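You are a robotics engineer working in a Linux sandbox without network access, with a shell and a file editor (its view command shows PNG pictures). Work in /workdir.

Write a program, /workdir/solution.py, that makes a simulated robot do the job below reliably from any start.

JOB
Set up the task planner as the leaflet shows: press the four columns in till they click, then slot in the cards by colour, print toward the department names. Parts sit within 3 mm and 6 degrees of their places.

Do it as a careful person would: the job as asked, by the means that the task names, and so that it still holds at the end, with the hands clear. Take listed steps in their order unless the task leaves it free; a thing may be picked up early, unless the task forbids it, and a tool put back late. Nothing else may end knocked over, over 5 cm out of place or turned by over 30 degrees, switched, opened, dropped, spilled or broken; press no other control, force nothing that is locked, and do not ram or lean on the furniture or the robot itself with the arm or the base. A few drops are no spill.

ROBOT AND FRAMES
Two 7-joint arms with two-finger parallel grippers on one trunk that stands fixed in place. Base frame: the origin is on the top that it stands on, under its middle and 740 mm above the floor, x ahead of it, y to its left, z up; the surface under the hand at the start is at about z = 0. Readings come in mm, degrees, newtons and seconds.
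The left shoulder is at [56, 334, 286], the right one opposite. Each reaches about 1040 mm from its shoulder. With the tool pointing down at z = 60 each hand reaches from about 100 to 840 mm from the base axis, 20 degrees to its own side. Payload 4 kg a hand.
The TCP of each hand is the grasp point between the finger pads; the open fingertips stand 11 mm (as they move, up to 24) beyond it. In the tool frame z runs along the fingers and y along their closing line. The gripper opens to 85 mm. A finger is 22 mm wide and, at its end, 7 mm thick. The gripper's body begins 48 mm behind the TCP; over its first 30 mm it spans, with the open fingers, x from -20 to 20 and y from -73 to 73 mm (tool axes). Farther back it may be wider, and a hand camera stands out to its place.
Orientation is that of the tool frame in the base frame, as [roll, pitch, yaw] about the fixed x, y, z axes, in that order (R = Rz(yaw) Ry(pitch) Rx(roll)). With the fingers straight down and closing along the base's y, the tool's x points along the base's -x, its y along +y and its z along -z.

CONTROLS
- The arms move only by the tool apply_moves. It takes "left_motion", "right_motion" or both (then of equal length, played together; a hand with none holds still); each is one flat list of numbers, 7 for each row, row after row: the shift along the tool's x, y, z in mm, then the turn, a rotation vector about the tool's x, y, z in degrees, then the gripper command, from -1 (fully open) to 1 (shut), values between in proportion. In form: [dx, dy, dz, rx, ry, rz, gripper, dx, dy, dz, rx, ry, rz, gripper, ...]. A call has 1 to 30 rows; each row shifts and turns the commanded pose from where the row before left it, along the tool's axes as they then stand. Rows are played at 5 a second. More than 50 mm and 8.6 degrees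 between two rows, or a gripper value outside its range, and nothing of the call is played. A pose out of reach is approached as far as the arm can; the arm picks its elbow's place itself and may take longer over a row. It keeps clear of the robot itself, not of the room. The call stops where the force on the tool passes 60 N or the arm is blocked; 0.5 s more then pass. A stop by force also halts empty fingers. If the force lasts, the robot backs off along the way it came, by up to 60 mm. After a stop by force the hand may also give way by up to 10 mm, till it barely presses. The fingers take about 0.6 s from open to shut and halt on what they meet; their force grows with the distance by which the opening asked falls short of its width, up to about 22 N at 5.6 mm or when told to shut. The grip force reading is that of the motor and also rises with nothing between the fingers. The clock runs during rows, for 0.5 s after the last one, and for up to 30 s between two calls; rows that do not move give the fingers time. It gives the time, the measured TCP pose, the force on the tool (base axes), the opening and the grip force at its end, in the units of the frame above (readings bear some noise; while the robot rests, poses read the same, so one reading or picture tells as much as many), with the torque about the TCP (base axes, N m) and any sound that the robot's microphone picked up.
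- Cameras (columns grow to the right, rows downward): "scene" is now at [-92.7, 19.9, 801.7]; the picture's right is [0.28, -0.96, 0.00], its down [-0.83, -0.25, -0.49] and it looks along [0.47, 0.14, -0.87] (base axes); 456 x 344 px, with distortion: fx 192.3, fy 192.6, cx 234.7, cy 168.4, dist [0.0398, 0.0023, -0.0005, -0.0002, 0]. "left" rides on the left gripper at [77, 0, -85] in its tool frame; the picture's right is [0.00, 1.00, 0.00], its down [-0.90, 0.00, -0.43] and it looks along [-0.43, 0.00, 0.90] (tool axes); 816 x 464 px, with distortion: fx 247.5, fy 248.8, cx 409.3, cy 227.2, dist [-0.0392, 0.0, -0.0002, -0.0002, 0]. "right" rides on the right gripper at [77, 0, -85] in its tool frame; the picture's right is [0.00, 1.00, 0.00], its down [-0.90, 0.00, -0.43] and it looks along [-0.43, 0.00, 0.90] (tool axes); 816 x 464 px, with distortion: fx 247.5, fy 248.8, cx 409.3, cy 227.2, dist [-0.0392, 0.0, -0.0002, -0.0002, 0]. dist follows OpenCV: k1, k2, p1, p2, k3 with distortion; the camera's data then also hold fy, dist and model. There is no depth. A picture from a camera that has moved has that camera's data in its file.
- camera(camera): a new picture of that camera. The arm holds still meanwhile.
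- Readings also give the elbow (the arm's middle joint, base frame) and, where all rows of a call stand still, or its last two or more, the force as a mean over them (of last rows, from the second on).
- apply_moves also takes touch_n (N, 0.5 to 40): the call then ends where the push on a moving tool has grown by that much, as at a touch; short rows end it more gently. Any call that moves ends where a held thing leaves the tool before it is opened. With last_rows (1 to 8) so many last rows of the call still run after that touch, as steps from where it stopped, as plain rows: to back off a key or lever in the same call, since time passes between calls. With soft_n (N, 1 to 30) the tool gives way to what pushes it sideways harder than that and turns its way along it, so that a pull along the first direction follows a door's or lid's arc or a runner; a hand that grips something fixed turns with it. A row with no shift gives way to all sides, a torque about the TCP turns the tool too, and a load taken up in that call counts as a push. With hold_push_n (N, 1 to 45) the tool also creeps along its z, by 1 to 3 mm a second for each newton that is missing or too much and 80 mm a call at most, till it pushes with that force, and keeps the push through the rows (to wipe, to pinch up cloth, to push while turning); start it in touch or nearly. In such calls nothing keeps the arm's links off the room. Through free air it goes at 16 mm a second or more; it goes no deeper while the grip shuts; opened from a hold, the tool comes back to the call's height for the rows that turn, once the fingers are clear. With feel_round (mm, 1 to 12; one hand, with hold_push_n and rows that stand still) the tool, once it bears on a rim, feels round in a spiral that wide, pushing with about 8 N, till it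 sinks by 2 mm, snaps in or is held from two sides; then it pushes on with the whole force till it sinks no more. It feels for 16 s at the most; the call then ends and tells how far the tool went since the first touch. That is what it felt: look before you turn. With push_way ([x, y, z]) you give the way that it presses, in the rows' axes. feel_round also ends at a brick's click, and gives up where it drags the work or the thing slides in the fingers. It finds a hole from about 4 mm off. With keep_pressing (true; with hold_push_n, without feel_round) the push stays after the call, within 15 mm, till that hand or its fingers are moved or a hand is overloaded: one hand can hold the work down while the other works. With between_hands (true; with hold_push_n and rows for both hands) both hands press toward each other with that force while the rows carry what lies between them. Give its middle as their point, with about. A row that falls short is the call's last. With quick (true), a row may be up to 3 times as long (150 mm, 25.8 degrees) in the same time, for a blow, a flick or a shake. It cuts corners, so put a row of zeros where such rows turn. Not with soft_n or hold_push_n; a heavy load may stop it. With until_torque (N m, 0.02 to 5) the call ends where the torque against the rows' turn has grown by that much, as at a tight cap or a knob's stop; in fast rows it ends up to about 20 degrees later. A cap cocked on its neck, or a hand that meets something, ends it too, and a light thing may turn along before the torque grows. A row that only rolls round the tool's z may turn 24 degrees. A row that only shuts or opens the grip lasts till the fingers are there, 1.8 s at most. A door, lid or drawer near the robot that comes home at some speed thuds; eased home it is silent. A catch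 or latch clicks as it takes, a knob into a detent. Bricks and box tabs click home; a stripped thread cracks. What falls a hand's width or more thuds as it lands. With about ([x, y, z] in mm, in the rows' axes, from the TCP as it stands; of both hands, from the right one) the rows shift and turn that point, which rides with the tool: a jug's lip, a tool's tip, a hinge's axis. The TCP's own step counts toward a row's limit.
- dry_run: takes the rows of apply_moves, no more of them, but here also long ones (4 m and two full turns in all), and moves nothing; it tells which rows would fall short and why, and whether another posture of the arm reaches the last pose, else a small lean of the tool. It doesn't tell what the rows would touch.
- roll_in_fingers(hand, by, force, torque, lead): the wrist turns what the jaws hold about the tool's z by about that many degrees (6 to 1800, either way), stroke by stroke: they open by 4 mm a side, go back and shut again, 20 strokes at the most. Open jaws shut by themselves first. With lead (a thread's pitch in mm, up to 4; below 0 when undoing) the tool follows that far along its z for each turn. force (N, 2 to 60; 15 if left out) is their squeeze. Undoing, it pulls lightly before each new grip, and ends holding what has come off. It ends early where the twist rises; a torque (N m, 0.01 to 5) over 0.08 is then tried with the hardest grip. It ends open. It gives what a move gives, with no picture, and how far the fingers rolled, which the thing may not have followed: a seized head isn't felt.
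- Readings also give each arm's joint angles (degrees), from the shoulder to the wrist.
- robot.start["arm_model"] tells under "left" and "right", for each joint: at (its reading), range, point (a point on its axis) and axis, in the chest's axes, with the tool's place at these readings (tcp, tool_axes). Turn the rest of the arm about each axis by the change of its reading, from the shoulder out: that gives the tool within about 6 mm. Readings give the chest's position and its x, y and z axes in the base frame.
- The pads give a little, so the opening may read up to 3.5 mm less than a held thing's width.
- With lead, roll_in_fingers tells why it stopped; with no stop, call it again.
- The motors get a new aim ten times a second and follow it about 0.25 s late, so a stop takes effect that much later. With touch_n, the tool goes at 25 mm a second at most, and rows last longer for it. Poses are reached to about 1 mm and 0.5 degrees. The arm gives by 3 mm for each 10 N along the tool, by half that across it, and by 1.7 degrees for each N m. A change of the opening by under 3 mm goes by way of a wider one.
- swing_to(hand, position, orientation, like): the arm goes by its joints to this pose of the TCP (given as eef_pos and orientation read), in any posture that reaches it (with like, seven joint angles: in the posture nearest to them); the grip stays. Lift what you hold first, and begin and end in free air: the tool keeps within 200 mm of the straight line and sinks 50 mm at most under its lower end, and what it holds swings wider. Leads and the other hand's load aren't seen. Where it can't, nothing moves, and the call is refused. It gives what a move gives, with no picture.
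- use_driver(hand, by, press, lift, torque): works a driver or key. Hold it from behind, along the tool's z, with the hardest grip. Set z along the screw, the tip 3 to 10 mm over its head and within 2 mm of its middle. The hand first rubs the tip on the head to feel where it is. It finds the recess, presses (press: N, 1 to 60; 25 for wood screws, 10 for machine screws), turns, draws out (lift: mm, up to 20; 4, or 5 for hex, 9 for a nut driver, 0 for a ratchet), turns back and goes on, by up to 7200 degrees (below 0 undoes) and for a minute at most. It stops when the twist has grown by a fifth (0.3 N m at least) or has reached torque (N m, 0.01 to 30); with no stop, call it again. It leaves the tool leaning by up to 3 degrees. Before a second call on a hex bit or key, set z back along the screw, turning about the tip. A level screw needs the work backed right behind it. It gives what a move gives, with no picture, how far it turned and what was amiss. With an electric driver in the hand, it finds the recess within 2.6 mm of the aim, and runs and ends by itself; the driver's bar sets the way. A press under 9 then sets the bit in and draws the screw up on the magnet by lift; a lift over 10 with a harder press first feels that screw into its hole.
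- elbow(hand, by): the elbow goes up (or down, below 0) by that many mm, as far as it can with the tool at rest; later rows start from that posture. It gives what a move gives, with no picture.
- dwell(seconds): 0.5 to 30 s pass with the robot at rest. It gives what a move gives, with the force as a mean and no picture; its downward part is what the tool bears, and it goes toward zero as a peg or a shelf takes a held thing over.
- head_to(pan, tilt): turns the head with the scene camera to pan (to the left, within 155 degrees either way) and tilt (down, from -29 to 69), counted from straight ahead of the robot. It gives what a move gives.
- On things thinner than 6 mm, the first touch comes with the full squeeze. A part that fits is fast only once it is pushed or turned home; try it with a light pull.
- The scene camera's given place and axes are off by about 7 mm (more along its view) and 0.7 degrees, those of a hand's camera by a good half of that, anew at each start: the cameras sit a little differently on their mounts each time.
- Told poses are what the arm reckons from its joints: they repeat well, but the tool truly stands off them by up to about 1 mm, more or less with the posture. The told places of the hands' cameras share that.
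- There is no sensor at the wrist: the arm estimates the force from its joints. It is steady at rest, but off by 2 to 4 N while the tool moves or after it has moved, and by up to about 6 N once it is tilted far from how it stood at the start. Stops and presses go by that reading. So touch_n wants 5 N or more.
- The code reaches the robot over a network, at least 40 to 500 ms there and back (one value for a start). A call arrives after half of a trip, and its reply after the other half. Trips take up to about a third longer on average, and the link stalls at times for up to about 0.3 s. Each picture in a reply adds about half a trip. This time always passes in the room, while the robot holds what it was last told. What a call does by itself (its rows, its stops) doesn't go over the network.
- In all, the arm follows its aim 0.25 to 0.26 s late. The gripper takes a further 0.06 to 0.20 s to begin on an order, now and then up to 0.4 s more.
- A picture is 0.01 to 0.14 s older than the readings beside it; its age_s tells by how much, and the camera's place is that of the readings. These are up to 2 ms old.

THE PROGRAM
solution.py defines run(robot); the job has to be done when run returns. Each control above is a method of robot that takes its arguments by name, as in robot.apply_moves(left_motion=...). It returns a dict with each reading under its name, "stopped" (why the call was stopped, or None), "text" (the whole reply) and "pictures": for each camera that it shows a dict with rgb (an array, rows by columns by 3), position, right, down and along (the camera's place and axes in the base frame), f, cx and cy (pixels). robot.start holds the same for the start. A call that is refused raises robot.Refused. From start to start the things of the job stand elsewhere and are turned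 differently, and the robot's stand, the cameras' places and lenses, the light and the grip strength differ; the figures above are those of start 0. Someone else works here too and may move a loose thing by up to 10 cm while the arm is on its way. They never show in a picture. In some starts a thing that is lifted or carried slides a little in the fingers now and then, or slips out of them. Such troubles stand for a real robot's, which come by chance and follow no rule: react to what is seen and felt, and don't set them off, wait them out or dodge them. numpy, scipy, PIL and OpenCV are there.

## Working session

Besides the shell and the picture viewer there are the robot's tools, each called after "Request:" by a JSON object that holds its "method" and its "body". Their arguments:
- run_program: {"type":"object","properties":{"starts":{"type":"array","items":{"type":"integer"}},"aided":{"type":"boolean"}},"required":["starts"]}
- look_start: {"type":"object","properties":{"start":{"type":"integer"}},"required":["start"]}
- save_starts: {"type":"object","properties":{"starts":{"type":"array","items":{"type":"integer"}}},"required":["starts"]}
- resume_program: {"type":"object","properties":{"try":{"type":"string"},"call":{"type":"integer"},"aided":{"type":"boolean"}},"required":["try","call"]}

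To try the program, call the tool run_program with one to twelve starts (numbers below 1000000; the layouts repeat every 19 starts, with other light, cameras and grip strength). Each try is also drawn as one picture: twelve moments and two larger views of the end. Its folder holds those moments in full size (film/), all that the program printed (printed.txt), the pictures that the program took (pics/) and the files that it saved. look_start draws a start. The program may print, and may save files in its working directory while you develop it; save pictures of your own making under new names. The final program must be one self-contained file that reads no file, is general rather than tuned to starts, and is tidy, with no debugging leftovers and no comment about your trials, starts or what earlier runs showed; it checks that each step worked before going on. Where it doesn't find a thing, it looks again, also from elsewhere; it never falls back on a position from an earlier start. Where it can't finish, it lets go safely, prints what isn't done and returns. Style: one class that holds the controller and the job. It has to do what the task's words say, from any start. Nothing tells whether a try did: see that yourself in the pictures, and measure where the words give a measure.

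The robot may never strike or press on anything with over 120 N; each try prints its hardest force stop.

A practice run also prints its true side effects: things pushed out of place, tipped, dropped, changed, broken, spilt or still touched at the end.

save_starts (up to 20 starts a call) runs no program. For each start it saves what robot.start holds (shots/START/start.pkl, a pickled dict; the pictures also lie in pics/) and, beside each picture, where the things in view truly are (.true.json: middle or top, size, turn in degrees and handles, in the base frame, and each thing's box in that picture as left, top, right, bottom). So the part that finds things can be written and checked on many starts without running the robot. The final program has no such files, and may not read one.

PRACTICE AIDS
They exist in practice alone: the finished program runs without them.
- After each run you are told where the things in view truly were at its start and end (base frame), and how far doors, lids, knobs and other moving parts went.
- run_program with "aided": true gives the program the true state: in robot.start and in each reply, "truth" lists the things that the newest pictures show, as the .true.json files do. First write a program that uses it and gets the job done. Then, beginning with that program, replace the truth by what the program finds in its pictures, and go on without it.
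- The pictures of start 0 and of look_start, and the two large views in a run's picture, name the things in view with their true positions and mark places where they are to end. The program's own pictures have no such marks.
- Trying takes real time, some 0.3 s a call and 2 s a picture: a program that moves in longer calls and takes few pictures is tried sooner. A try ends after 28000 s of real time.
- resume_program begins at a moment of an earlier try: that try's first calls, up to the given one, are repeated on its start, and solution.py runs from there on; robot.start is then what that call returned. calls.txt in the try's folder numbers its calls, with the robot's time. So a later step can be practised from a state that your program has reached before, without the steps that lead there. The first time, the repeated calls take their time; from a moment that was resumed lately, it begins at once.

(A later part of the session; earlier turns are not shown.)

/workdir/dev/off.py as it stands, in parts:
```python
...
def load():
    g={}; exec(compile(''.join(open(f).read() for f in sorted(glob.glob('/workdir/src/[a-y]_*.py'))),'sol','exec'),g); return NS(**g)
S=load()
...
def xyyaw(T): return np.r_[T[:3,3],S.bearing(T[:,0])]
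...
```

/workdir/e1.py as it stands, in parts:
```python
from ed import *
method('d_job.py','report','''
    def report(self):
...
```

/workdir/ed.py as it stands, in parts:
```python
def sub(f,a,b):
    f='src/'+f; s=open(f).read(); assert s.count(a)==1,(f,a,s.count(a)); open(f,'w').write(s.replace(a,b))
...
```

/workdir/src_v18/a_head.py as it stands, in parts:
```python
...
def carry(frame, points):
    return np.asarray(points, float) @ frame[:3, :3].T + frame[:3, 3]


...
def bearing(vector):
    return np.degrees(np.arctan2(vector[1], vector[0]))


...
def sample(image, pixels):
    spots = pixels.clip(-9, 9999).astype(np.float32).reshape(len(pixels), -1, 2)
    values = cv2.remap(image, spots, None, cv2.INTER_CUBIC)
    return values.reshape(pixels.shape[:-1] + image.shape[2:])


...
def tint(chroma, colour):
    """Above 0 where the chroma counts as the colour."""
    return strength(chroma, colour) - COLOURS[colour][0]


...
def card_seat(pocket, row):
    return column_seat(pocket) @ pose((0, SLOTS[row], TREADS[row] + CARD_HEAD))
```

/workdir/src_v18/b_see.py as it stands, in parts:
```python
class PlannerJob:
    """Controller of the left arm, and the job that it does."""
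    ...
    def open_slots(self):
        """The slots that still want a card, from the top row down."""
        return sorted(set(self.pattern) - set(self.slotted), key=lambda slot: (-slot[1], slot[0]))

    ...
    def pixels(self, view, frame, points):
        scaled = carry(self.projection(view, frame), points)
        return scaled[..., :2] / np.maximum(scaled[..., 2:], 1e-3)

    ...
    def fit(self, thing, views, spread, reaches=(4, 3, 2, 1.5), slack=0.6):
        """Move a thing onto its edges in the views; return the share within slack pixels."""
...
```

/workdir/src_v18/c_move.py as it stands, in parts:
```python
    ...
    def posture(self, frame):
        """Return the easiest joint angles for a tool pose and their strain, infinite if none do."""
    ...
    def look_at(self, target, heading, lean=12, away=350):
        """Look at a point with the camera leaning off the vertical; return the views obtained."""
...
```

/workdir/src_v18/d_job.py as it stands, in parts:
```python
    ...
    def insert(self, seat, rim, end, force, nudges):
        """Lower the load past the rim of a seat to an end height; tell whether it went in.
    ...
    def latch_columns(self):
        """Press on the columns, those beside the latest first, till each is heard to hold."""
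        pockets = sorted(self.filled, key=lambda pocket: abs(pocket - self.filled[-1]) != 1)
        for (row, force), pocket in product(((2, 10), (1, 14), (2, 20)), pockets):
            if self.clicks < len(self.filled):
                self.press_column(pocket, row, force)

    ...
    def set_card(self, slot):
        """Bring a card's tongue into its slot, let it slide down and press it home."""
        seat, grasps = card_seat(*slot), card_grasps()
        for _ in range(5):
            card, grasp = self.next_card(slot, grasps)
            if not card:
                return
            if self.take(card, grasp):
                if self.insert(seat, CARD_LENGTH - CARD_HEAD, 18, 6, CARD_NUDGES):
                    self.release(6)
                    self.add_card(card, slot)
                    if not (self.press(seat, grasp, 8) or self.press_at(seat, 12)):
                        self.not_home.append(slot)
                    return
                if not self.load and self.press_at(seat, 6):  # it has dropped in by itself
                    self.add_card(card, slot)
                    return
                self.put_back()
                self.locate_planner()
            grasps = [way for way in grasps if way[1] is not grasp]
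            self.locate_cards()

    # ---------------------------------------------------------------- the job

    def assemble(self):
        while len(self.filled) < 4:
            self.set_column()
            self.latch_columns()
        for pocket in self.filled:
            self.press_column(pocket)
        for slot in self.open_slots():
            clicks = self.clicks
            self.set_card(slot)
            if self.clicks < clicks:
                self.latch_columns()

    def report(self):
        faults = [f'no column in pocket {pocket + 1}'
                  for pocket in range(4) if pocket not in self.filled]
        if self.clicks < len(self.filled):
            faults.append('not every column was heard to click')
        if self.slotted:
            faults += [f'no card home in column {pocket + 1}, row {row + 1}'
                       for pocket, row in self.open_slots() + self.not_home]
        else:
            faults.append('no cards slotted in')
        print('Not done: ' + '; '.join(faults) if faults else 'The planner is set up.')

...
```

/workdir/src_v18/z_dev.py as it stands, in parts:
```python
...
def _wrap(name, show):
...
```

```bash
cd /workdir && cat src/b_see.py
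```

```text
class PlannerJob:
    """Controller of the left arm, and the job that it does."""

    def __init__(self, robot):
        self.robot = robot
        self.reading = robot.start
        self.mount = CAMERA_MOUNT
        self.offsets = []
        self.aim = self.tool()
        self.opening = 85
        self.load = None
        self.clicks = 0

        arm = robot.start['arm_model']['left']
        points = np.array(arm['point']) @ robot.start['chest axes'] + robot.start['chest position']
        self.shoulder = np.r_[points[0, :2], points[1, 2]]
        self.links = norm(np.diff([*points[1::2], self.aim[:3, 3]], axis=0), axis=1)
        self.limits = np.array(arm['range'])[:, 1]
        self.fixtures = [Record(pose=pose(), boxes=MAST_BOXES), *(
            Record(pose=pose(self.shoulder, (0, 0, angle)), boxes=[[-48, 48, -20, 20, -300, 50]])
            for angle in (0, 45, 90, 135))]

        self.planner = None
        self.leaflet = None
        self.columns = []
        self.stands = []
        self.cards = []
        self.rack = []
        self.front = np.zeros(3)
        self.pattern = {}
        self.filled = []
        self.slotted = []
        self.not_home = []

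    def things(self):
        """Everything whose place is known and that is not in the hand."""
        found = [self.planner, self.leaflet, *self.columns, *self.cards, *self.rack, *self.fixtures]
        lifted = self.load and self.load.thing
        return [thing for thing in found if thing and thing is not lifted]

    def open_slots(self):
        """The slots that still want a card, from the top row down."""
        return sorted(set(self.pattern) - set(self.slotted), key=lambda slot: (-slot[1], slot[0]))

    # ---------------------------------------------------------------- pictures

    def look(self):
        """Take a picture; return it undistorted, as brightness and white-balanced chroma."""
        picture = self.robot.camera(camera='left')['pictures']['left']
        lens = np.array([[picture['f'], 0, picture['cx']], [0, picture['fy'], picture['cy']], Z])
        height, width = picture['rgb'].shape[:2]
        source = cv2.initUndistortRectifyMap(lens, np.array(picture['dist']), None, lens,
                                             (width, height), cv2.CV_32FC2)[0]
        rgb = cv2.remap(picture['rgb'].astype(np.float32), source, None, cv2.INTER_CUBIC)
        rgb = cv2.GaussianBlur(rgb, (0, 0), 0.6).clip(0) + 4
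        grey, chroma = rgb.mean(2), np.log(rgb[..., ::2] / rgb[..., 1:2])
        neutral = (grey >= np.percentile(grey, 60)) & (abs(chroma).max(2) < 0.25)
        chroma -= np.median(chroma[neutral], axis=0)

        columns, rows = np.meshgrid(np.arange(1.5, width, 4), np.arange(1.5, height, 4))
        rays = np.c_[columns.flat, rows.flat, np.ones(rows.size)] @ inv(lens).T
        fingers = grown(hand_boxes(self.reading['left_opening'])[3:], 3)
        covered = blocked(self.mount[:3, 3], carry(self.mount, 300 * rays), fingers)
        inside = np.uint8(((source > 3) & (source < (width - 4, height - 4))).all(2))
        free = inside * cv2.resize(np.uint8(~covered).reshape(rows.shape), (width, height))

        camera = pose(picture['position'])
        camera[:3, :3] = Rotation.from_matrix(
            np.c_[picture['right'], picture['down'], picture['along']]).as_matrix()
        tool = camera @ inv(CAMERA_MOUNT)
        before = self.offset()
        self.offsets.append(tool[:3, 3] - self.reading['left_eef_pos'])
        self.aim = pose(self.offset() - before) @ self.aim
        return Record(grey=grey, chroma=chroma, white=np.median(grey[neutral]), inside=inside,
                      free=free, lens=lens, tool=tool,
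                      hand=Record(pose=tool, boxes=grown(fingers, 0.8)))

    def eye(self, view, frame):
        return (inv(frame) @ view.tool @ self.mount)[:3, 3]

    def projection(self, view, frame):
        return view.lens @ (inv(view.tool @ self.mount) @ frame)[:3]

    def pixels(self, view, frame, points):
        scaled = carry(self.projection(view, frame), points)
        return scaled[..., :2] / np.maximum(scaled[..., 2:], 1e-3)

    def visible(self, view, thing, points):
        seen = sample(view.inside, self.pixels(view, thing.pose, points)) > 0
        others = [other for other in self.things() + [self.load] if other and other is not thing]
        for other in [thing, view.hand, *others]:
            seen &= ~blocked(self.eye(view, other.pose),
                             carry(inv(other.pose) @ thing.pose, points), grown(other.boxes, -0.8))
        return seen

    def rectify(self, view, image, frame, area, cell):
        """Lay an image on the xy plane of a frame; return it and how well each cell is seen."""
        xs, ys = np.arange(*area[:2], cell), np.arange(*area[2:], cell)[:, None]
        plane = self.projection(view, frame)[:, [0, 1, 3]]
        warp = plane @ [[cell, 0, area[0]], [0, cell, area[2]], Z]
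        flat, free = (cv2.warpPerspective(layer, warp, (xs.size, ys.size),
                                          flags=cv2.WARP_INVERSE_MAP | cv2.INTER_LINEAR)
                      for layer in (image, view.free))
        ahead = plane[2, 0] * xs + plane[2, 1] * ys + plane[2, 2] > 0
        x, y, z = self.eye(view, frame)
        steep = max(z, 0) ** 2 / ((xs - x) ** 2 + (ys - y) ** 2 + z ** 2)
        return flat, free * ahead * steep ** 3

    def find_print(self, views, frames, patches, reach, cell):
        """Find a pattern of patches in the plane of one of the frames; return score and pose."""
        template, (x0, x1, y0, y1, _) = painted(patches, cell), patches[0]
        images = [cv2.GaussianBlur(view.grey, (0, 0), cell / 3) for view in views]
        area = (x0 - reach[0], x1 + reach[0], y0 - reach[1], y1 + reach[1])
        best = (-1, None)
        for frame in frames:
            flats, weights = map(np.array, zip(*(self.rectify(view, image, frame, area, cell)
                                                 for view, image in zip(views, images))))
            usual = (flats * weights).sum() / (weights.sum() + 1e-9)
            mosaic = ((flats * weights).sum(0) + 1e-3 * usual) / (weights.sum(0) + 1e-3)
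            mosaic[::2, ::2] += 10  # a fine grain, so that blank areas match nothing
            scores = cv2.matchTemplate(mosaic.astype(np.float32), template, cv2.TM_CCOEFF_NORMED)
            _, score, _, spot = cv2.minMaxLoc(scores)
            if score > best[0]:
                best = score, frame @ pose([*(np.multiply(spot, cell) - reach), 0])
        return best

    def shown_edges(self, view, thing):
        """Return place, direction and brighter side of the edge points that a view can show."""
        points, along, bright, facing, outline = np.split(thing.edges, [3, 6, 9, 12], axis=1)
        eye = self.eye(view, thing.pose)
        shows = ((eye - points) * facing).sum(1) > 0.12 * norm(eye - points, axis=1)
        shows |= ~facing.any(1)
        beyond = eye + 3 * (points + 0.5 * outline * bright + 0.05 * Z - eye)
        shows &= ~(outline.any(1) & blocked(eye, beyond, thing.boxes))
        shows &= self.visible(view, thing, points)
        return points[shows], along[shows], bright[shows]

    def match_edges(self, view, thing, reach):
        """Look for the edges of a thing within reach pixels of where they are expected."""
        points, along, bright = self.shown_edges(view, thing)
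        spots = self.pixels(view, thing.pose, points)
        if not len(spots):
            return Record(view=view, points=points, spots=spots, normals=spots, tried=0)
        tangents, brighter = (self.pixels(view, thing.pose, points + way) - spots
                              for way in (along, bright))
        tangents /= norm(tangents, axis=1, keepdims=True) + 1e-9
        normals = tangents[:, ::-1] * (-1, 1)
        signs = np.sign((brighter * normals).sum(1, keepdims=True))
        steps = np.arange(-reach - 1, reach + 1.1, 0.5)
        lines = spots[:, None] + steps[:, None] * normals[:, None]
        profile = np.mean([brightness(view, thing.colour, lines + side * tangents[:, None])
                           for side in (-1.5, -0.5, 0.5, 1.5)], axis=0)
        slope = profile[:, 2:] - profile[:, :-2]
        slope = np.where(bright.any(1, keepdims=True), slope * signs, abs(slope))
        before, here, after, steps = slope[:, :-2], slope[:, 1:-1], slope[:, 2:], steps[2:-2]
        merit = here * ((here > before) & (here >= after)) * (1 - 0.5 * (steps / reach) ** 2)
        found = merit.max(1) > 1.5
        peak = np.flatnonzero(found), merit.argmax(1)[found]
        places = steps[peak[1]] + 0.25 * (before - after)[peak] / (before - 2 * here + after)[peak]
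        return Record(view=view, points=points[found], tried=len(points),
                      spots=spots[found] + places[:, None] * normals[found],
                      normals=normals[found] * np.minimum(here[peak] / 8, 1)[:, None])

    def misfit(self, matches, frame):
        return np.concatenate([((self.pixels(match.view, frame, match.points) - match.spots)
                                * match.normals).sum(1) for match in matches])

    def fit(self, thing, views, spread, reaches=(4, 3, 2, 1.5), slack=0.6):
        """Move a thing onto its edges in the views; return the share within slack pixels."""
        start, change = thing.pose, np.zeros(6)
        for reach in reaches:
            matches = [self.match_edges(view, thing, reach) for view in views]
            change = solve(lambda x: self.misfit(matches, start @ pose(x[:3], x[3:])),
                           change, spread, max(0.3, reach / 6))
            thing.pose = start @ pose(change[:3], change[3:])
        agreeing = (abs(self.misfit(matches, thing.pose)) < slack).sum()
        return agreeing / max(sum(match.tried for match in matches), min(len(thing.edges) / 8, 60))

    # ---------------------------------------------------------------- finding things

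    def find_base(self, views):
        """Find the base by its name strip: anywhere at first, later near its last place."""
        if self.filled:
            frame, reach, turns = raised(self.planner.pose, 10), 150, range(-45, 46, 3)
        else:
            x, y = np.mean([view.tool[:2, 3] for view in views], axis=0)
            frames = [pose((x, y, 10), (0, 0, yaw)) for yaw in range(0, 360, 10)]
            _, frame = self.find_print(views, frames, BASE_PRINT, (600, 600), 6)
            reach, turns = 21, [*range(-8, 9, 2), *range(172, 189, 2)]
        score, frame = self.find_print(views, [frame @ pose(turn=(0, 0, yaw)) for yaw in turns],
                                       NAME_PRINT, (reach, reach), 3)
        if score < 0.55:
            return False
        if not self.planner:
            self.planner = Record(boxes=list(BASE_BOXES), edges=base_edges(), colour='grey')
        self.planner.pose = raised(frame, -10)
        nearest = min(views, key=lambda view: distance(view.tool, frame))
        return self.fit(self.planner, [nearest], (8, 8, 2, 0.2, 0.2, 3), (8, 5, 3, 2)) > 0.6

    def calibrate(self, views):
        """Find how the camera truly sits on the hand from views of the base from all sides."""
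        base, start, matches = self.planner, self.planner.pose, []
        for view in views:
            base.pose = start
            if self.fit(base, [view], (8, 8, 5, 0.5, 0.5, 2), (12, 8, 5, 3, 2)) > 0.5:
                matches.append(self.match_edges(view, base, 2))
        if len(matches) < 4:
            return False

        def errors(x):
            self.mount = CAMERA_MOUNT @ pose(x[:3], x[3:6])
            base.pose = pose((*start[:2, 3] + x[6:8], 0), (0, 0, bearing(start[:, 0]) + x[8]))
            return self.misfit(matches, base.pose)

        values = np.zeros(9)
        for scale in (10, 2, 0.5, 0.3):
            values = solve(errors, values, (4, 4, 4, 0.5, 0.5, 0.5, 20, 20, 10), scale)
            errors(values)
            if scale < 1:
                matches = [self.match_edges(match.view, base, 1.5) for match in matches]
        return self.fit(base, views, (1, 1, 0.1, 0.01, 0.01, 0.5), (1.5,)) > 0.6

    def find_leaflet(self, views):
        """Find the leaning leaflet by the layout of its pictures."""
        sheet = pose(turn=(60, 0, -90))
        stands = [pose((x, self.planner.pose[1, 3], 0), (0, 0, yaw))
                  for x, yaw in product(range(340, 680, 20), range(-30, 31, 6))]
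        views = sorted(views, key=lambda view: distance(view.tool, self.planner.pose))[:4]
        for reach, cell in ((320, 8), (20, 4), (8, 2)):
            score, frame = self.find_print(views, [stand @ sheet for stand in stands],
                                           LEAFLET_PRINT, (reach, 0), cell)
            stands = [frame @ inv(sheet) @ pose((0.75 * cell * x, 0, 0), (0, 0, 0.25 * cell * yaw))
                      for x, yaw in product(range(-2, 3), repeat=2)]
        if score > 0.4:
            self.leaflet = Record(pose=frame, boxes=[LEAFLET_BOX])
        return score > 0.4

    def read_leaflet(self, view):
        """Read the colour for each slot from the picture of the finished planner."""
        readings = []
        for x, y in product(range(-8, 9), repeat=2):
            points = LEAFLET_CARDS[:, :, None] + [(x + side, y, 0) for side in (-4, -2, 0, 2, 4)]
            chroma = sample(view.chroma, self.pixels(view, self.leaflet.pose, points))
            readings.append(np.dstack([tint(chroma, colour).clip(-0.1, 0.1).mean(2)
                                       for colour in COLOURS]))
        tints = max(readings, key=lambda reading: reading.max(2).sum())
        self.pattern = {slot: list(COLOURS)[tints[slot].argmax()]
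                        for slot in np.ndindex(4, 4) if tints[slot].max() > -0.02}

    def spot_cards(self, views):
        """Return the upright cards that show as a coloured line at two heights in the rack."""
        area, cell, cards = (70, 700, -500, 900), 1.25, []
        votes, total = Counter(), 0.02
        for view in views:
            (low, seen_low), (high, seen_high) = (
                self.rectify(view, view.chroma, pose((CARD_TOP_IN_RACK - depth) * Z), area, cell)
                for depth in (12, 3))
            weight = np.minimum(seen_low, seen_high)
            total += weight
            for colour in COLOURS:
                votes[colour] += weight * (tint(low, colour) > 0) * (tint(high, colour) > 0)
        for colour in COLOURS:
            lines = cv2.dilate(np.uint8(votes[colour] > 0.5 * total), np.ones((3, 3)))
            for contour in cv2.findContours(lines, cv2.RETR_EXTERNAL, cv2.CHAIN_APPROX_SIMPLE)[0]:
                middle, (length, width), yaw = cv2.minAreaRect(contour)
                if length < width:
                    length, width, yaw = width, length, yaw + 90
                if 34 < length * cell < 62 and width * cell < 16:
                    place = *(np.multiply(middle, cell) + area[::2]), CARD_TOP_IN_RACK
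                    cards.append(card_at(pose(place, (0, 0, yaw)), colour))
        return [card for card in cards if all(
            gap(card.pose, CARD_BOXES, other.pose, other.boxes) > 3
            for other in (self.planner, self.leaflet))]

    def ink(self, card, views, side):
        """Tell how strongly the brightness varies along the middle of one face of a card."""
        xs = np.arange(-20, 20.1)
        points = np.array([[(x, side, z) for x in xs] for z in (-14, -11.5, -9)])
        amounts, weights = [], []
        for view in views:
            eye = self.eye(view, card.pose)
            slant = side * eye[1] / norm(eye)
            if slant > 0.25 and self.visible(view, card, points[0]).all():
                lines = np.log(sample(view.grey, self.pixels(view, card.pose, points)).clip(1)).T
                amounts.append((lines - np.vander(xs, 3) @ np.polyfit(xs, lines, 2)).std())
                weights.append((slant / norm(eye)) ** 2)
        return np.average(amounts, weights=weights) if amounts else np.nan

    def fit_askew(self, card, views):
        """Fit a card that is guessed to be askew; its share counts less than an upright one's."""
        return self.fit(card, views, (4, 3, 4, 6, 6, 3), (8, 5, 3, 2, 1.5), slack=1) - 0.25

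    def find_cards(self, views):
        """Find the cards in the rack, upright or askew, and the side on which each is printed."""
        self.cards = self.spot_cards(views)
        fits = [(self.fit(card, views, (4, 4, 0.5, 0.1, 0.1, 4), slack=1), card)
                for card in self.cards]
        for place, side in product(self.rack, (-1, 1)):
            card = askew_card(place.pose, place.colour, side)
            fits.append((self.fit_askew(card, views), card))
        self.cards = []
        for share, card in sorted(fits, key=lambda fit: -fit[0]):
            if share > 0.35 and all(gap(card.pose, CARD_BOXES[1], other.pose, CARD_BOXES[1]) > 2
                                    for other in self.cards):
                self.cards.append(card)
        fronts = [np.nan_to_num(self.ink(card, views, 1) - self.ink(card, views, -1))
                  * card.pose[:3, 1] for card in self.cards]
        if self.pattern and self.cards:
            self.front = (self.front + np.mean(fronts, axis=0)) / 2
        for card, front in zip(self.cards, fronts):
            if (front + self.front) @ card.pose[:3, 1] > 0:
                card.pose = card.pose @ pose(turn=(0, 0, 180))
            known = any(distance(card.pose, place.pose) < 12 for place in self.rack)
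            if card.pose[2, 2] > 0.99 and not known:
                self.rack.append(Record(pose=card.pose, colour=card.colour, boxes=[RACK_BOX]))

    def find_rack(self, views):
        self.find_cards(views)
        return len(self.cards) > 5

    def dark_lines(self, view):
        """Return the ends of the thin dark lines in a view, as rays from the camera."""
        around = cv2.morphologyEx(view.grey, cv2.MORPH_CLOSE,
                                  cv2.getStructuringElement(cv2.MORPH_ELLIPSE, (11, 11)))
        darkness, ends = (around - view.grey) / (around + 6) * view.free, []
        for level in (0.2, 0.35):
            for contour in cv2.findContours(np.uint8(darkness > level), cv2.RETR_LIST,
                                            cv2.CHAIN_APPROX_NONE)[0]:
                if 20 < len(contour) < 260:
                    points = contour[:, 0] - contour.mean((0, 1))
                    _, extent, (along, _) = np.linalg.svd(points, full_matrices=False)
                    if extent[0] > 3.5 * extent[1]:
                        ends.append([(*contour.mean((0, 1)) + along * reach, 1)
                                     for reach in np.sort(points @ along)[[0, -1]]])
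        return np.reshape(ends, (-1, 2, 3)) @ inv(self.projection(view, pose())[:, :3]).T

    def slot_contrast(self, view, frame):
        """Tell how dark the four slots of a column at a frame look; NaN for hidden ones."""
        points = np.array([[[(x, y + side, z) for side in (-6, -2.4, -1.2, 0, 1.2, 2.4, 6)]
                            for x in (-16, -8, 0, 8, 16)] for y, z in zip(SLOTS, TREADS)])
        spots, eye = self.pixels(view, frame, points), self.eye(view, frame)
        grey = sample(view.grey, spots).mean(1)
        tread = grey[:, [0, -1]].min(1)
        corners, sight = points[:, ::4, ::6].reshape(-1, 3), eye - points[:, 2, 3]
        seen = sample(view.free, spots[:, ::4, ::6]).all((1, 2))
        seen &= ~blocked(eye, corners + 0.2 * Z, COLUMN_BOXES).reshape(4, 4).any(1)
        seen &= sight[:, 2] > 0.6 * norm(sight, axis=1)
        return np.where(seen, (tread - grey[:, 1:-1].min(1)) / (abs(tread) + 6), np.nan)

    def spot_columns(self, view):
        """Yield the poses at which a dark line of a view could be one of a column's four slots."""
        eye, rays = self.eye(view, pose()), self.dark_lines(view)
        rays = rays[(rays[..., 2] < -0.4).all(1)]
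        for (y, z), flip in product(zip(SLOTS, TREADS), (0, 180)):
            for first, last in eye + rays * (z + 4 - eye[2]) / rays[..., 2:]:
                if abs(norm(last - first) - 41) < 8:
                    slot = pose((first + last) / 2, (0, 0, bearing(last - first) + flip))
                    contrast = self.slot_contrast(view, slot @ pose((0, -y, -z)))
                    if (contrast > 0.15).sum() >= 3 and not (contrast < 0.05).any():
                        yield slot @ pose((0, -y, -z))

    def has_room(self, frame):
        """Tell whether a column could be at a pose, given the things that are known."""
        return all(gap(raised(frame, 10), COLUMN_BOXES, other.pose, other.boxes) > -6
                   for other in self.things())

    def find_columns(self, views):
        """Find the loose columns; tell whether they make four with those in the base."""
        self.columns, guesses = [], []
        for view in views:
            for frame in self.spot_columns(view):
                contrast = np.array([self.slot_contrast(other, frame) for other in views])
                guesses.append((np.nansum(contrast.clip(0, 0.3) - 0.1), frame, view))
        for _, frame, view in sorted(guesses, key=lambda guess: -guess[0]):
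            if self.has_room(frame):
                column = Record(pose=frame, colour='grey', boxes=COLUMN_BOXES,
                                edges=column_edges(), width=56)
                near = sorted(views, key=lambda other: norm(self.eye(other, frame)))[:3]
                self.fit(column, near, (6, 6, 3, 2, 2, 4), (5, 3, 2, 1.5))
                if self.fit(column, [view], (2, 2, 1, 1, 1, 1)) > 0.75:
                    self.columns.append(column)
        return len(self.columns + self.filled) == 4

    def find_fallen(self, views):
        """Find a column that lies on its side by the outline of its steps."""
        outlines = [Record(**vars(view) | {'grey': 8 * cv2.morphologyEx(
            view.grey, cv2.MORPH_GRADIENT, np.ones((3, 3))).clip(0, 12)}) for view in views]
        x, y = np.mean([view.tool[:2, 3] for view in views], axis=0)
        guesses = []
        for side, yaw in product((-1, 1), range(0, 360, 8)):
            score, frame = self.find_print(outlines, [pose((x, y, 59), (0, 0, yaw))],
                                           profile_print(side), (360, 360), 4)
            if self.has_room(frame @ pose(-38 * Z, (0, 90 * side, 0))):
                guesses.append((score, frame @ pose(-28 * Z, (0, 90 * side, 0))))
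        for _, frame in sorted(guesses, key=lambda guess: -guess[0])[:8]:
            column = fallen_column(frame)
            if self.fit(column, views, (3, 6, 6, 4, 3, 3), (8, 5, 3, 2, 1.5), slack=1) > 0.7:
                self.columns.append(column)
                return True
        return False

    def account_for_columns(self, views):
        """Tell whether all columns are found, be it that one of them has fallen over."""
        return self.find_columns(views) or (
            len(views) > 3 and len(self.columns + self.filled) == 3 and self.find_fallen(views))
```

```bash
cd /workdir && cat src/z_dev.py; cat mk.sh sm.sh ev.sh; ls runs | tail -30; ls runs/027_start110; cat dev/off.py
```

```text
# ---- dev logging
import pickle as _pk, time as _tm, traceback as _tb
np.set_printoptions(suppress=True, precision=1, linewidth=250)
_LOG = []; _REC = []
def _fmt(a):
    if isinstance(a, np.ndarray) and a.shape == (4, 4):
        return str(np.r_[a[:3, 3], Rotation.from_matrix(a[:3, :3]).as_euler('xyz', degrees=True)])
    return f'{a:.2f}' if isinstance(a, float) else str(a)
def _log(*a): _LOG.append(' '.join(map(_fmt, a)))
class _Proxy:
    def __init__(s, r): s.r = r; s.start = r.start; s.Refused = r.Refused; s.n = 0
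    def __getattr__(s, name):
        def f(**k):
            s.n += 1
            try: r = getattr(s.r, name)(**k)
            except s.Refused as e:
                _log(f'#{s.n}', name, 'REFUSED', str(e)[:300]); _REC.append((name, k, str(e))); raise
            _REC.append((name, k, {a: ({c: {x: y for x, y in p.items() if x != 'rgb'} for c, p in b.items()} if a == 'pictures' else b) for a, b in r.items()}))
            if 't' in r and 'left_eef_pos' in r:
                _log(f'#{s.n}', name[:5], len(k.get('left_motion', [])) // 7, k.get('touch_n', ''), 't', r['t'], np.r_[r['left_eef_pos']], 'F', np.r_[r['left_contact_force']], 'o', r['left_opening'],
                     ('J ' + str(np.round(r['left_joint angles']).astype(int))) if name == 'swing_to' else '', ('HEARD ' + str(r['heard'])) if r.get('heard') else '', ('STOP ' + str(r['stopped'])[:110]) if r['stopped'] else '')
            else: _log(f'#{s.n}', name, r['text'][:200] if name == 'dry_run' else '')
            return r
        return f
def _wrap(name, show):
    f = getattr(PlannerJob, name)
    def g(self, *a, **k):
        before = a[0].pose if name == 'fit' else None
        if not show and name != 'fit': _log('>', name)
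        r = f(self, *a, **k)
        if name == 'fit': _log('   fit', 'planner' if a[0] is self.planner else a[0].colour, float(r), inv(before) @ a[0].pose)
        elif show: _log('<', name, *show(self, a, r))
        return r
    setattr(PlannerJob, name, g)
_mv = PlannerJob.move
def _move(self, goal, step=40, rest=0, touch=None):
    r = _mv(self, goal, step, rest, touch)
    d = round(float(self.tool()[2, 3] - goal[2, 3]), 1)
    if step == 1.5: _log('short', round(d + (18 if touch == 6 else -10), 1), self.clicks)
    if step == 2 and not self.load: _log('pressed', round(d - 10, 1), not r, self.clicks)
    return r
PlannerJob.move = _move
def _plain(name, show):
    f = getattr(PlannerJob, name)
    def g(self, *a):
        r = f(self, *a); _log(*show(a, r)); return r
    setattr(PlannerJob, name, g)
_plain('next_column', lambda a, r: ['column', r[0], r[1].pose, r[2]])
_plain('next_card', lambda a, r: ['card', a[0], r[0] and r[0].pose, r[1]])
for _n in ('fit', 'locate_cards', 'locate_columns', 'locate_planner', 'put_back', 'release', 'press_at', 'set_aside'): _wrap(_n, None)
for _n in ('sight', 'pick', 'insert', 'find_base'): _wrap(_n, lambda s, a, r: [r])
_wrap('calibrate', lambda s, a, r: [r, inv(CAMERA_MOUNT) @ s.mount, s.planner.pose])
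_wrap('find_leaflet', lambda s, a, r: [r, s.leaflet and s.leaflet.pose])
_wrap('read_leaflet', lambda s, a, r: [' '.join(''.join(s.pattern.get((p, r), '-')[0] for p in range(4)) for r in (3, 2, 1, 0))])
_wrap('find_cards', lambda s, a, r: [len(s.cards), ' '.join(f'{c.colour[0]}{bearing(c.pose[:, 0]):.0f}' for c in s.cards)])
_wrap('find_columns', lambda s, a, r: [r, *(c.pose for c in s.columns)])
_wrap('find_fallen', lambda s, a, r: [r, r and s.columns[-1].pose])
_wrap('look_holding', lambda s, a, r: [inv(s.load.in_hand)])
_STATES = {}
def _snap(name):
    f = getattr(PlannerJob, name)
    def g(self, *a):
        _STATES[self.robot.n] = _pk.dumps({k: v for k, v in vars(self).items() if k not in ('robot', 'reading')}); _log('STATE', self.robot.n)
        return f(self, *a)
    setattr(PlannerJob, name, g)
for _n in ('set_column', 'set_card'): _snap(_n)
_RESUME = None
def run(robot):
    t = _tm.time()
    if _RESUME:
        job = PlannerJob.__new__(PlannerJob); vars(job).update(_pk.loads(_RESUME)); job.robot = _Proxy(robot); job.reading = robot.start; PlannerJob.park = PlannerJob.survey = lambda self: None
    else: job = PlannerJob(_Proxy(robot))
    try: job.run()
    except Exception: print(_tb.format_exc()[-900:])
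    n = lambda k: sum(k in l for l in _LOG)
    import resource; print('real', round(_tm.time() - t), 'cpu', round(_tm.process_time()), 'MB', resource.getrusage(0).ru_maxrss // 1024, 'sim', job.reading['t'], 'calls', job.robot.n, {k: n(k) for k in ('snap', 'pop', 'thud', 'left the tool', 'sight False', 'pick False', 'insert False', 'short', 'locate_', 'press_at', 'REFUSED') if n(k)})
    open('log.txt', 'w').write('\n'.join(_LOG) + '\n'); _pk.dump((robot.start, _REC), open('rec.pkl', 'wb')); _pk.dump(_STATES, open('states.pkl', 'wb'))
cat src/[a-y]_*.py src/z_dev.py > solution.py; python3 -m pyflakes solution.py 2>/dev/null; python3 -c "import ast;ast.parse(open('solution.py').read())"; wc -l solution.py
for d in "$@"; do echo == $d; grep -E "HEARD|^short|^pressed|^column|^card|False|^> (locate|put|press)|left the tool|REFUSED" runs/$d/log.txt | sed -E 's/^#([0-9]+) .*HEARD ([a-z, ]*).*/#\1:\2/; s/^#([0-9]+) .*left the tool.*/#\1:LOST/; s/^#.*REFUSED.*/R/; s/^(column [0-9]).*\[.*\[[^]]* ([-0-9.]+) +([-0-9.]+) *\]/| \1 t\2/; s/^card \(([0-9]), ([0-9])\).* ([-0-9.]+) +([-0-9.]+) *\]/| c\1\2 t\3/; s/^short (\S+).*/s\1/; s/^pressed (\S+) (\S).*/p\1\2/; s/^[<>] //' | tr '\n' ' ' | sed 's/  */ /g; s/ t-\?0\.//g; s/0 / /g; s/0T/T/g'; echo; done
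grep -E 'DROP|^< (find_fallen|sight False|pick|insert)|^> (set_aside)|REFUSED|STOP.*(left the|60 N|block)|HEARD|find_columns True|^short|^pressed' runs/$1/log.txt | sed -E 's/^(#[0-9]+) .*HEARD ([a-z, ]*).*/\1 \2/; s/ +/ /g' | cut -c1-200 | tr '\n' ';' | sed 's/DROP/\nDROP/g'; echo
017_start33
017_start36
018_start16
019_start16
020_start24
021_start24
022_start24
023_start33
024_start33
025_start100
025_start101
025_start102
025_start103
025_start104
025_start105
025_start106
025_start107
025_start108
025_start109
026_start106
027_start110
027_start111
027_start112
027_start113
027_start114
027_start115
027_start116
027_start117
027_start118
027_start124
calls.txt
film
film.png
log.txt
pics
printed.txt
rec.pkl
solution.py
states.pkl
"""offline helpers"""
import pickle, numpy as np, cv2, time, glob, json, sys
from types import SimpleNamespace as NS
np.set_printoptions(suppress=True,precision=2,linewidth=200)
def load():
    g={}; exec(compile(''.join(open(f).read() for f in sorted(glob.glob('/workdir/src/[a-y]_*.py'))),'sol','exec'),g); return NS(**g)
S=load()
class Fake:
    def __init__(s,start): s.start=start
    def camera(s,camera): return {'pictures':{'left':s.pic}}
def job(i):
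    st=pickle.load(open(f'/workdir/shots/{i%19}/start.pkl','rb')); return S.PlannerJob(Fake(st))
def view(j,l):
    j.robot.pic=l['pic']; j.reading=dict(j.reading,left_opening=l['opening'],left_eef_pos=np.array(l['pos'],float),left_orientation=l['ori']); v=j.look(); v.tag=l.get('tag'); v.rgb=l['pic']['rgb']; return v
def data(i):
    d=pickle.load(open(f'/workdir/data/s{i}.pkl','rb')); j=job(i); return j,[view(j,l) for l in d['log']],d['truth']
def xyyaw(T): return np.r_[T[:3,3],S.bearing(T[:,0])]
def spy(j,name,out):
    f=getattr(j,name)
    def g(*a,**k): r=f(*a,**k); out.append(r); return r
    setattr(j,name,g)
def draw(j,v,things,sc=2,key='grey',reach=1.5):
    g=v.grey if key=='grey' else 90*S.strength(v.chroma,key).clip(0)*v.grey/v.white; g=(255*(g.clip(0,255)/255)**.6) if key=='grey' else (g*4+100).clip(0,255)
    im=cv2.cvtColor(g.astype(np.uint8),cv2.COLOR_GRAY2BGR); im[...,2]=np.where(v.free<.95,np.minimum(im[...,2].astype(int)+50,255),im[...,2])
    im=cv2.resize(im,None,fx=sc,fy=sc,interpolation=cv2.INTER_CUBIC)
    for t in things:
        m=j.match_edges(v,t,reach)
        for u in j.pixels(v,t.pose,t.edges[j.visible(v,t,t.edges[:,:3]),:3]): cv2.circle(im,tuple(np.round((u+.5)*sc-.5).astype(int).tolist()),1,(255,0,0),-1)
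        for u in j.pixels(v,t.pose,m.points): cv2.circle(im,tuple(np.round((u+.5)*sc-.5).astype(int).tolist()),1,(0,255,0),-1)
    return im[::-1,::-1].copy()
import re,os
def run_dir(n): return sorted(glob.glob(f'/workdir/runs/{int(n):03d}_*'))[0] if str(n).isdigit() else '/workdir/runs/'+n
class Run:
    """recorded try: views by call number"""
    def __init__(s,n):
        s.d=run_dir(n); s.start,s.rec=pickle.load(open(s.d+'/rec.pkl','rb')); s.log=open(s.d+'/log.txt').read().split('\n'); s.j=S.PlannerJob(Fake(s.start))
        s.cams=[i+1 for i,r in enumerate(s.rec) if r[0]=='camera']
        m=[l for l in s.log if l.startswith('< calibrate True')]
        if m:
            a=[np.array(x.split(),float) for x in re.findall(r'\[([^\]]*)\]',m[-1])]; s.j.mount=S.CAMERA_MOUNT@S.pose(a[0][:3],a[0][3:])
            s.j.planner=NS(pose=S.pose(a[1][:3],a[1][3:]),boxes=list(S.BASE_BOXES),edges=S.base_edges(),colour='grey')
        m=[l for l in s.log if l.startswith('< find_leaflet True')]
        if m: a=np.array(re.findall(r'\[([^\]]*)\]',m[-1])[0].split(),float); s.j.leaflet=NS(pose=S.pose(a[:3],a[3:]),boxes=[S.LEAFLET_BOX])
    def png(s,n): return sorted((f for f in glob.glob(f'{s.d}/pics/*.png') if '/000_' not in f),key=lambda f:int(os.path.basename(f).split('_')[0]))[s.cams.index(n)-len(s.cams)]
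    def view(s,n):
        cam=s.rec[n-1][1]['camera']; p=dict(s.rec[n-1][2]['pictures'][cam]); p['rgb']=cv2.imread(s.png(n))[...,::-1].copy()
        s.j.reading=[r[2] for r in s.rec[:n] if isinstance(r[2],dict) and 'left_eef_pos' in r[2]][-1]; s.j.robot.pic=p; v=s.j.look(); v.rgb=p['rgb']; v.n=n; return v
    def line(s,n): return next(i for i,l in enumerate(s.log) if l.startswith(f'#{n} '))
    def cams_between(s,a,b): return [n for n in s.cams if a<s.line(n)<b]
    def find(s,t): return [i for i,l in enumerate(s.log) if l.startswith(t)]
```

```bash
cd /workdir && cat > e60.py <<'EOF'
from ed import *
sub('d_job.py','''    # ---------------------------------------------------------------- the job
''','''    def inspect_cards(self):
        """Look at the planner from the side of the names; note the cards that don't show there."""
        unseen = set(self.slotted)
        for turn, lean in ((0, 35), (25, 25), (-25, 25)):
            frame = self.planner.pose
            for view in self.look_at(carry(frame, 60 * Z), bearing(frame[:, 1]) + turn, lean, 300):
                self.fit(self.planner, [view], (5, 5, 1, 0.1, 0.1, 2), (6, 4, 2, 1.5))
                unseen = {slot for slot in unseen if not self.shows_card(view, slot)}
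            if not unseen:
                break
        self.not_home |= unseen

    # ---------------------------------------------------------------- the job
''')
sub('d_job.py','self.not_home.append(slot)','self.not_home.add(slot)')
sub('d_job.py','self.open_slots() + self.not_home]','self.open_slots() + sorted(self.not_home)]')
sub('d_job.py','''                self.latch_columns()

    def report''','''                self.latch_columns()
        self.inspect_cards()

    def report''')
sub('b_see.py','self.not_home = []','self.not_home = set()')
sub('b_see.py','''    def dark_lines(self, view):''','''    def shows_card(self, view, slot):
        """Tell whether a view shows the leaflet's colour where the head of a slot's card belongs."""
        points = [(x, -1, z) for x, z in product(range(-20, 21, 5), (-4, -8, -12))]
        spots = self.pixels(view, self.planner.pose @ card_seat(*slot), points)
        return (tint(sample(view.chroma, spots), self.pattern[slot]) > 0).mean() > 0.6

    def dark_lines(self, view):''')
EOF
python3 e60.py && awk 'length>100{print FILENAME": "FNR}' src/[a-y]_*.py; cat rs.py; cat > t60.py <<'EOF'
import sys; sys.path.insert(0,'dev')
from off import *
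for d in sorted(glob.glob('runs/027_*'))+sorted(glob.glob('runs/025_*')):
    n=os.path.basename(d)
    st=pickle.load(open(d+'/states.pkl','rb')); start,rec=pickle.load(open(d+'/rec.pkl','rb'))
    j=S.PlannerJob.__new__(S.PlannerJob); vars(j).update(pickle.loads(st[max(st)])); j.reading=dict(start,left_opening=0)
    out=[]
    for turn,lean in ((0,35),(25,25),(-25,25)):
        got=[]
        j.travel=lambda f:(got.append(f),True)[1]; j.look=lambda:1
        f=j.planner.pose
        j.look_at(S.carry(f,60*S.Z),S.bearing(f[:,1])+turn,lean,300)
        out.append(np.r_[got[0][:3,3],S.bearing(got[0][:,0])-S.bearing(f[:,1]),j.posture(got[0])[1]].round() if got else None)
    print(n,xyyaw(f).round(),*out)
EOF
python3 t60.py
```

```text
src/b_see.py: 324
"""build solution.py that resumes from a saved state: rs.py run state [extra python run before the job]"""
import sys,pickle,glob
st=pickle.load(open(f'runs/{sys.argv[1]}/states.pkl','rb'))[int(sys.argv[2])]
s=''.join(open(f).read() for f in sorted(glob.glob('src/[a-z]_*.py')))
s=s.replace('_RESUME = None','_RESUME = '+repr(st))
extra=open(sys.argv[3]).read() if len(sys.argv)>3 else 'pass'
s=s.replace("    try: job.run()","    job.aim = job.tool(); job.stands = getattr(job, 'stands', [c.pose[:3, 3] for c in job.columns])\n    try: exec("+repr(extra)+", globals() | {'job': job}); job.run()")
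open('solution.py','w').write(s)
027_start110 [251. 159.   1. -94.] [183. 164. 259. 180.   0.] [ 220.  147.  268. -155.    0.] [222. 175. 268. 155.   2.]
027_start111 [332. 127.  -0.  -7.] [ 323.   59.  258. -180.    0.] [ 342.   95.  267. -155.    0.] [ 314.   99.  267. -205.    0.]
027_start112 [269. 103.   0. 160.] [292. 167. 258. 180.   0.] [266. 136. 267. 205.   0.] [292. 126. 267. 155.   0.]
027_start113 [391. 129.   1. -90.] [323. 130. 259. 180.   0.] [ 361.  115.  268. -155.    0.] [346. 150. 304. 155.   8.]
027_start114 [283. 127.   0. 170.] [295. 194. 259. 180.   0.] [274. 159. 267. 205.   0.] [302. 154. 267. 155.   0.]
027_start115 [ 336.  140.    1. -180.] [336. 208. 259. 180.   0.] [322. 169. 268. 205.   1.] [350. 169. 268. 155.   0.]
027_start116 [ 314.   99.    0. -161.] [292. 164. 258. 180.   0.] [291. 123. 267. 205.   6.] [317. 132. 267. 155.   0.]
027_start117 [322. 167.   0. -90.] [ 254.  167.  259. -180.    0.] [ 293.  153.  267. -155.    0.] [293. 181. 267. 155.   5.]
027_start118 [ 217.  517.    1. -151.] [184. 577. 259. 180.   0.] [190. 536. 268. 205.   0.] [215. 549. 268. 155.   0.]
027_start124 [334. 205.   0. -85.] [ 266.  199.  258. -180.    0.] [ 306.  189.  267. -155.    0.] [303. 217. 267. 155.   4.]
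025_start100 [361. 168.   0. -96.] [293. 175. 258. 180.   0.] [ 330.  157.  267. -155.    0.] [333. 185. 267. 155.   6.]
025_start101 [380. 107.   0.  90.] [ 448.  107.  258. -180.    0.] [ 410.  121.  267. -155.    0.] [ 410.   93.  267. -205.    0.]
025_start102 [311. 150.   0.  14.] [ 327.   84.  259. -180.    0.] [ 331.  125.  267. -155.    0.] [ 304.  118.  267. -205.    0.]
025_start103 [278. 120.   0. 108.] [343. 140. 259. 180.   0.] [302. 142. 267. 205.   0.] [311. 115. 267. 155.   0.]
025_start104 [276. 135.   0.  85.] [ 344.  129.  258. -180.    0.] [ 307.  146.  267. -155.    0.] [ 304.  118.  267. -205.    0.]
025_start105 [332. 204.   0. -85.] [ 264.  198.  259. -180.    0.] [ 304.  187.  267. -155.    0.] [301. 215. 267. 155.   5.]
025_start106 [376. 124.   1. -85.] [ 308.  117.  259. -180.    0.] [ 348.  107.  268. -155.    0.] [345. 135. 268. 155.   5.]
025_start107 [341.  53.   1. -94.] [273.  58. 259. 180.   0.] [ 310.   42.  268. -155.    0.] [312.  69. 268. 155.   4.]
025_start108 [295. 202.   0. -88.] [ 226.  200.  259. -180.    0.] [ 265.  187.  267. -155.    0.] [264. 215. 267. 155.   3.]
025_start109 [372. 125.   0. -82.] [ 305.  115.  259. -180.    0.] [ 345.  107.  267. -155.    0.] [341. 134. 267. 155.   4.]
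```

```bash
cd /workdir && cat > e61.py <<'EOF'
from ed import *
sub('b_see.py','''"""Tell whether a view shows the leaflet's colour where the head of a slot's card belongs."""''','''"""Tell whether a view shows the leaflet's colour where a slot's card has its head."""''')
sub('d_job.py','((0, 35), (25, 25), (-25, 25))','((0, 40), (25, 25), (-25, 25))')
sub('d_job.py','bearing(frame[:, 1]) + turn, lean, 300)','bearing(frame[:, 1]) + turn, lean, 320)')
sub('z_dev.py',"_STATES = {}","_wrap('shows_card', lambda s, a, r: [a[1], r])\n_STATES = {}")
EOF
python3 e61.py && awk 'length>100{print FILENAME": "FNR}' src/[a-y]_*.py; sh mk.sh
```

```text
1427 solution.py
```

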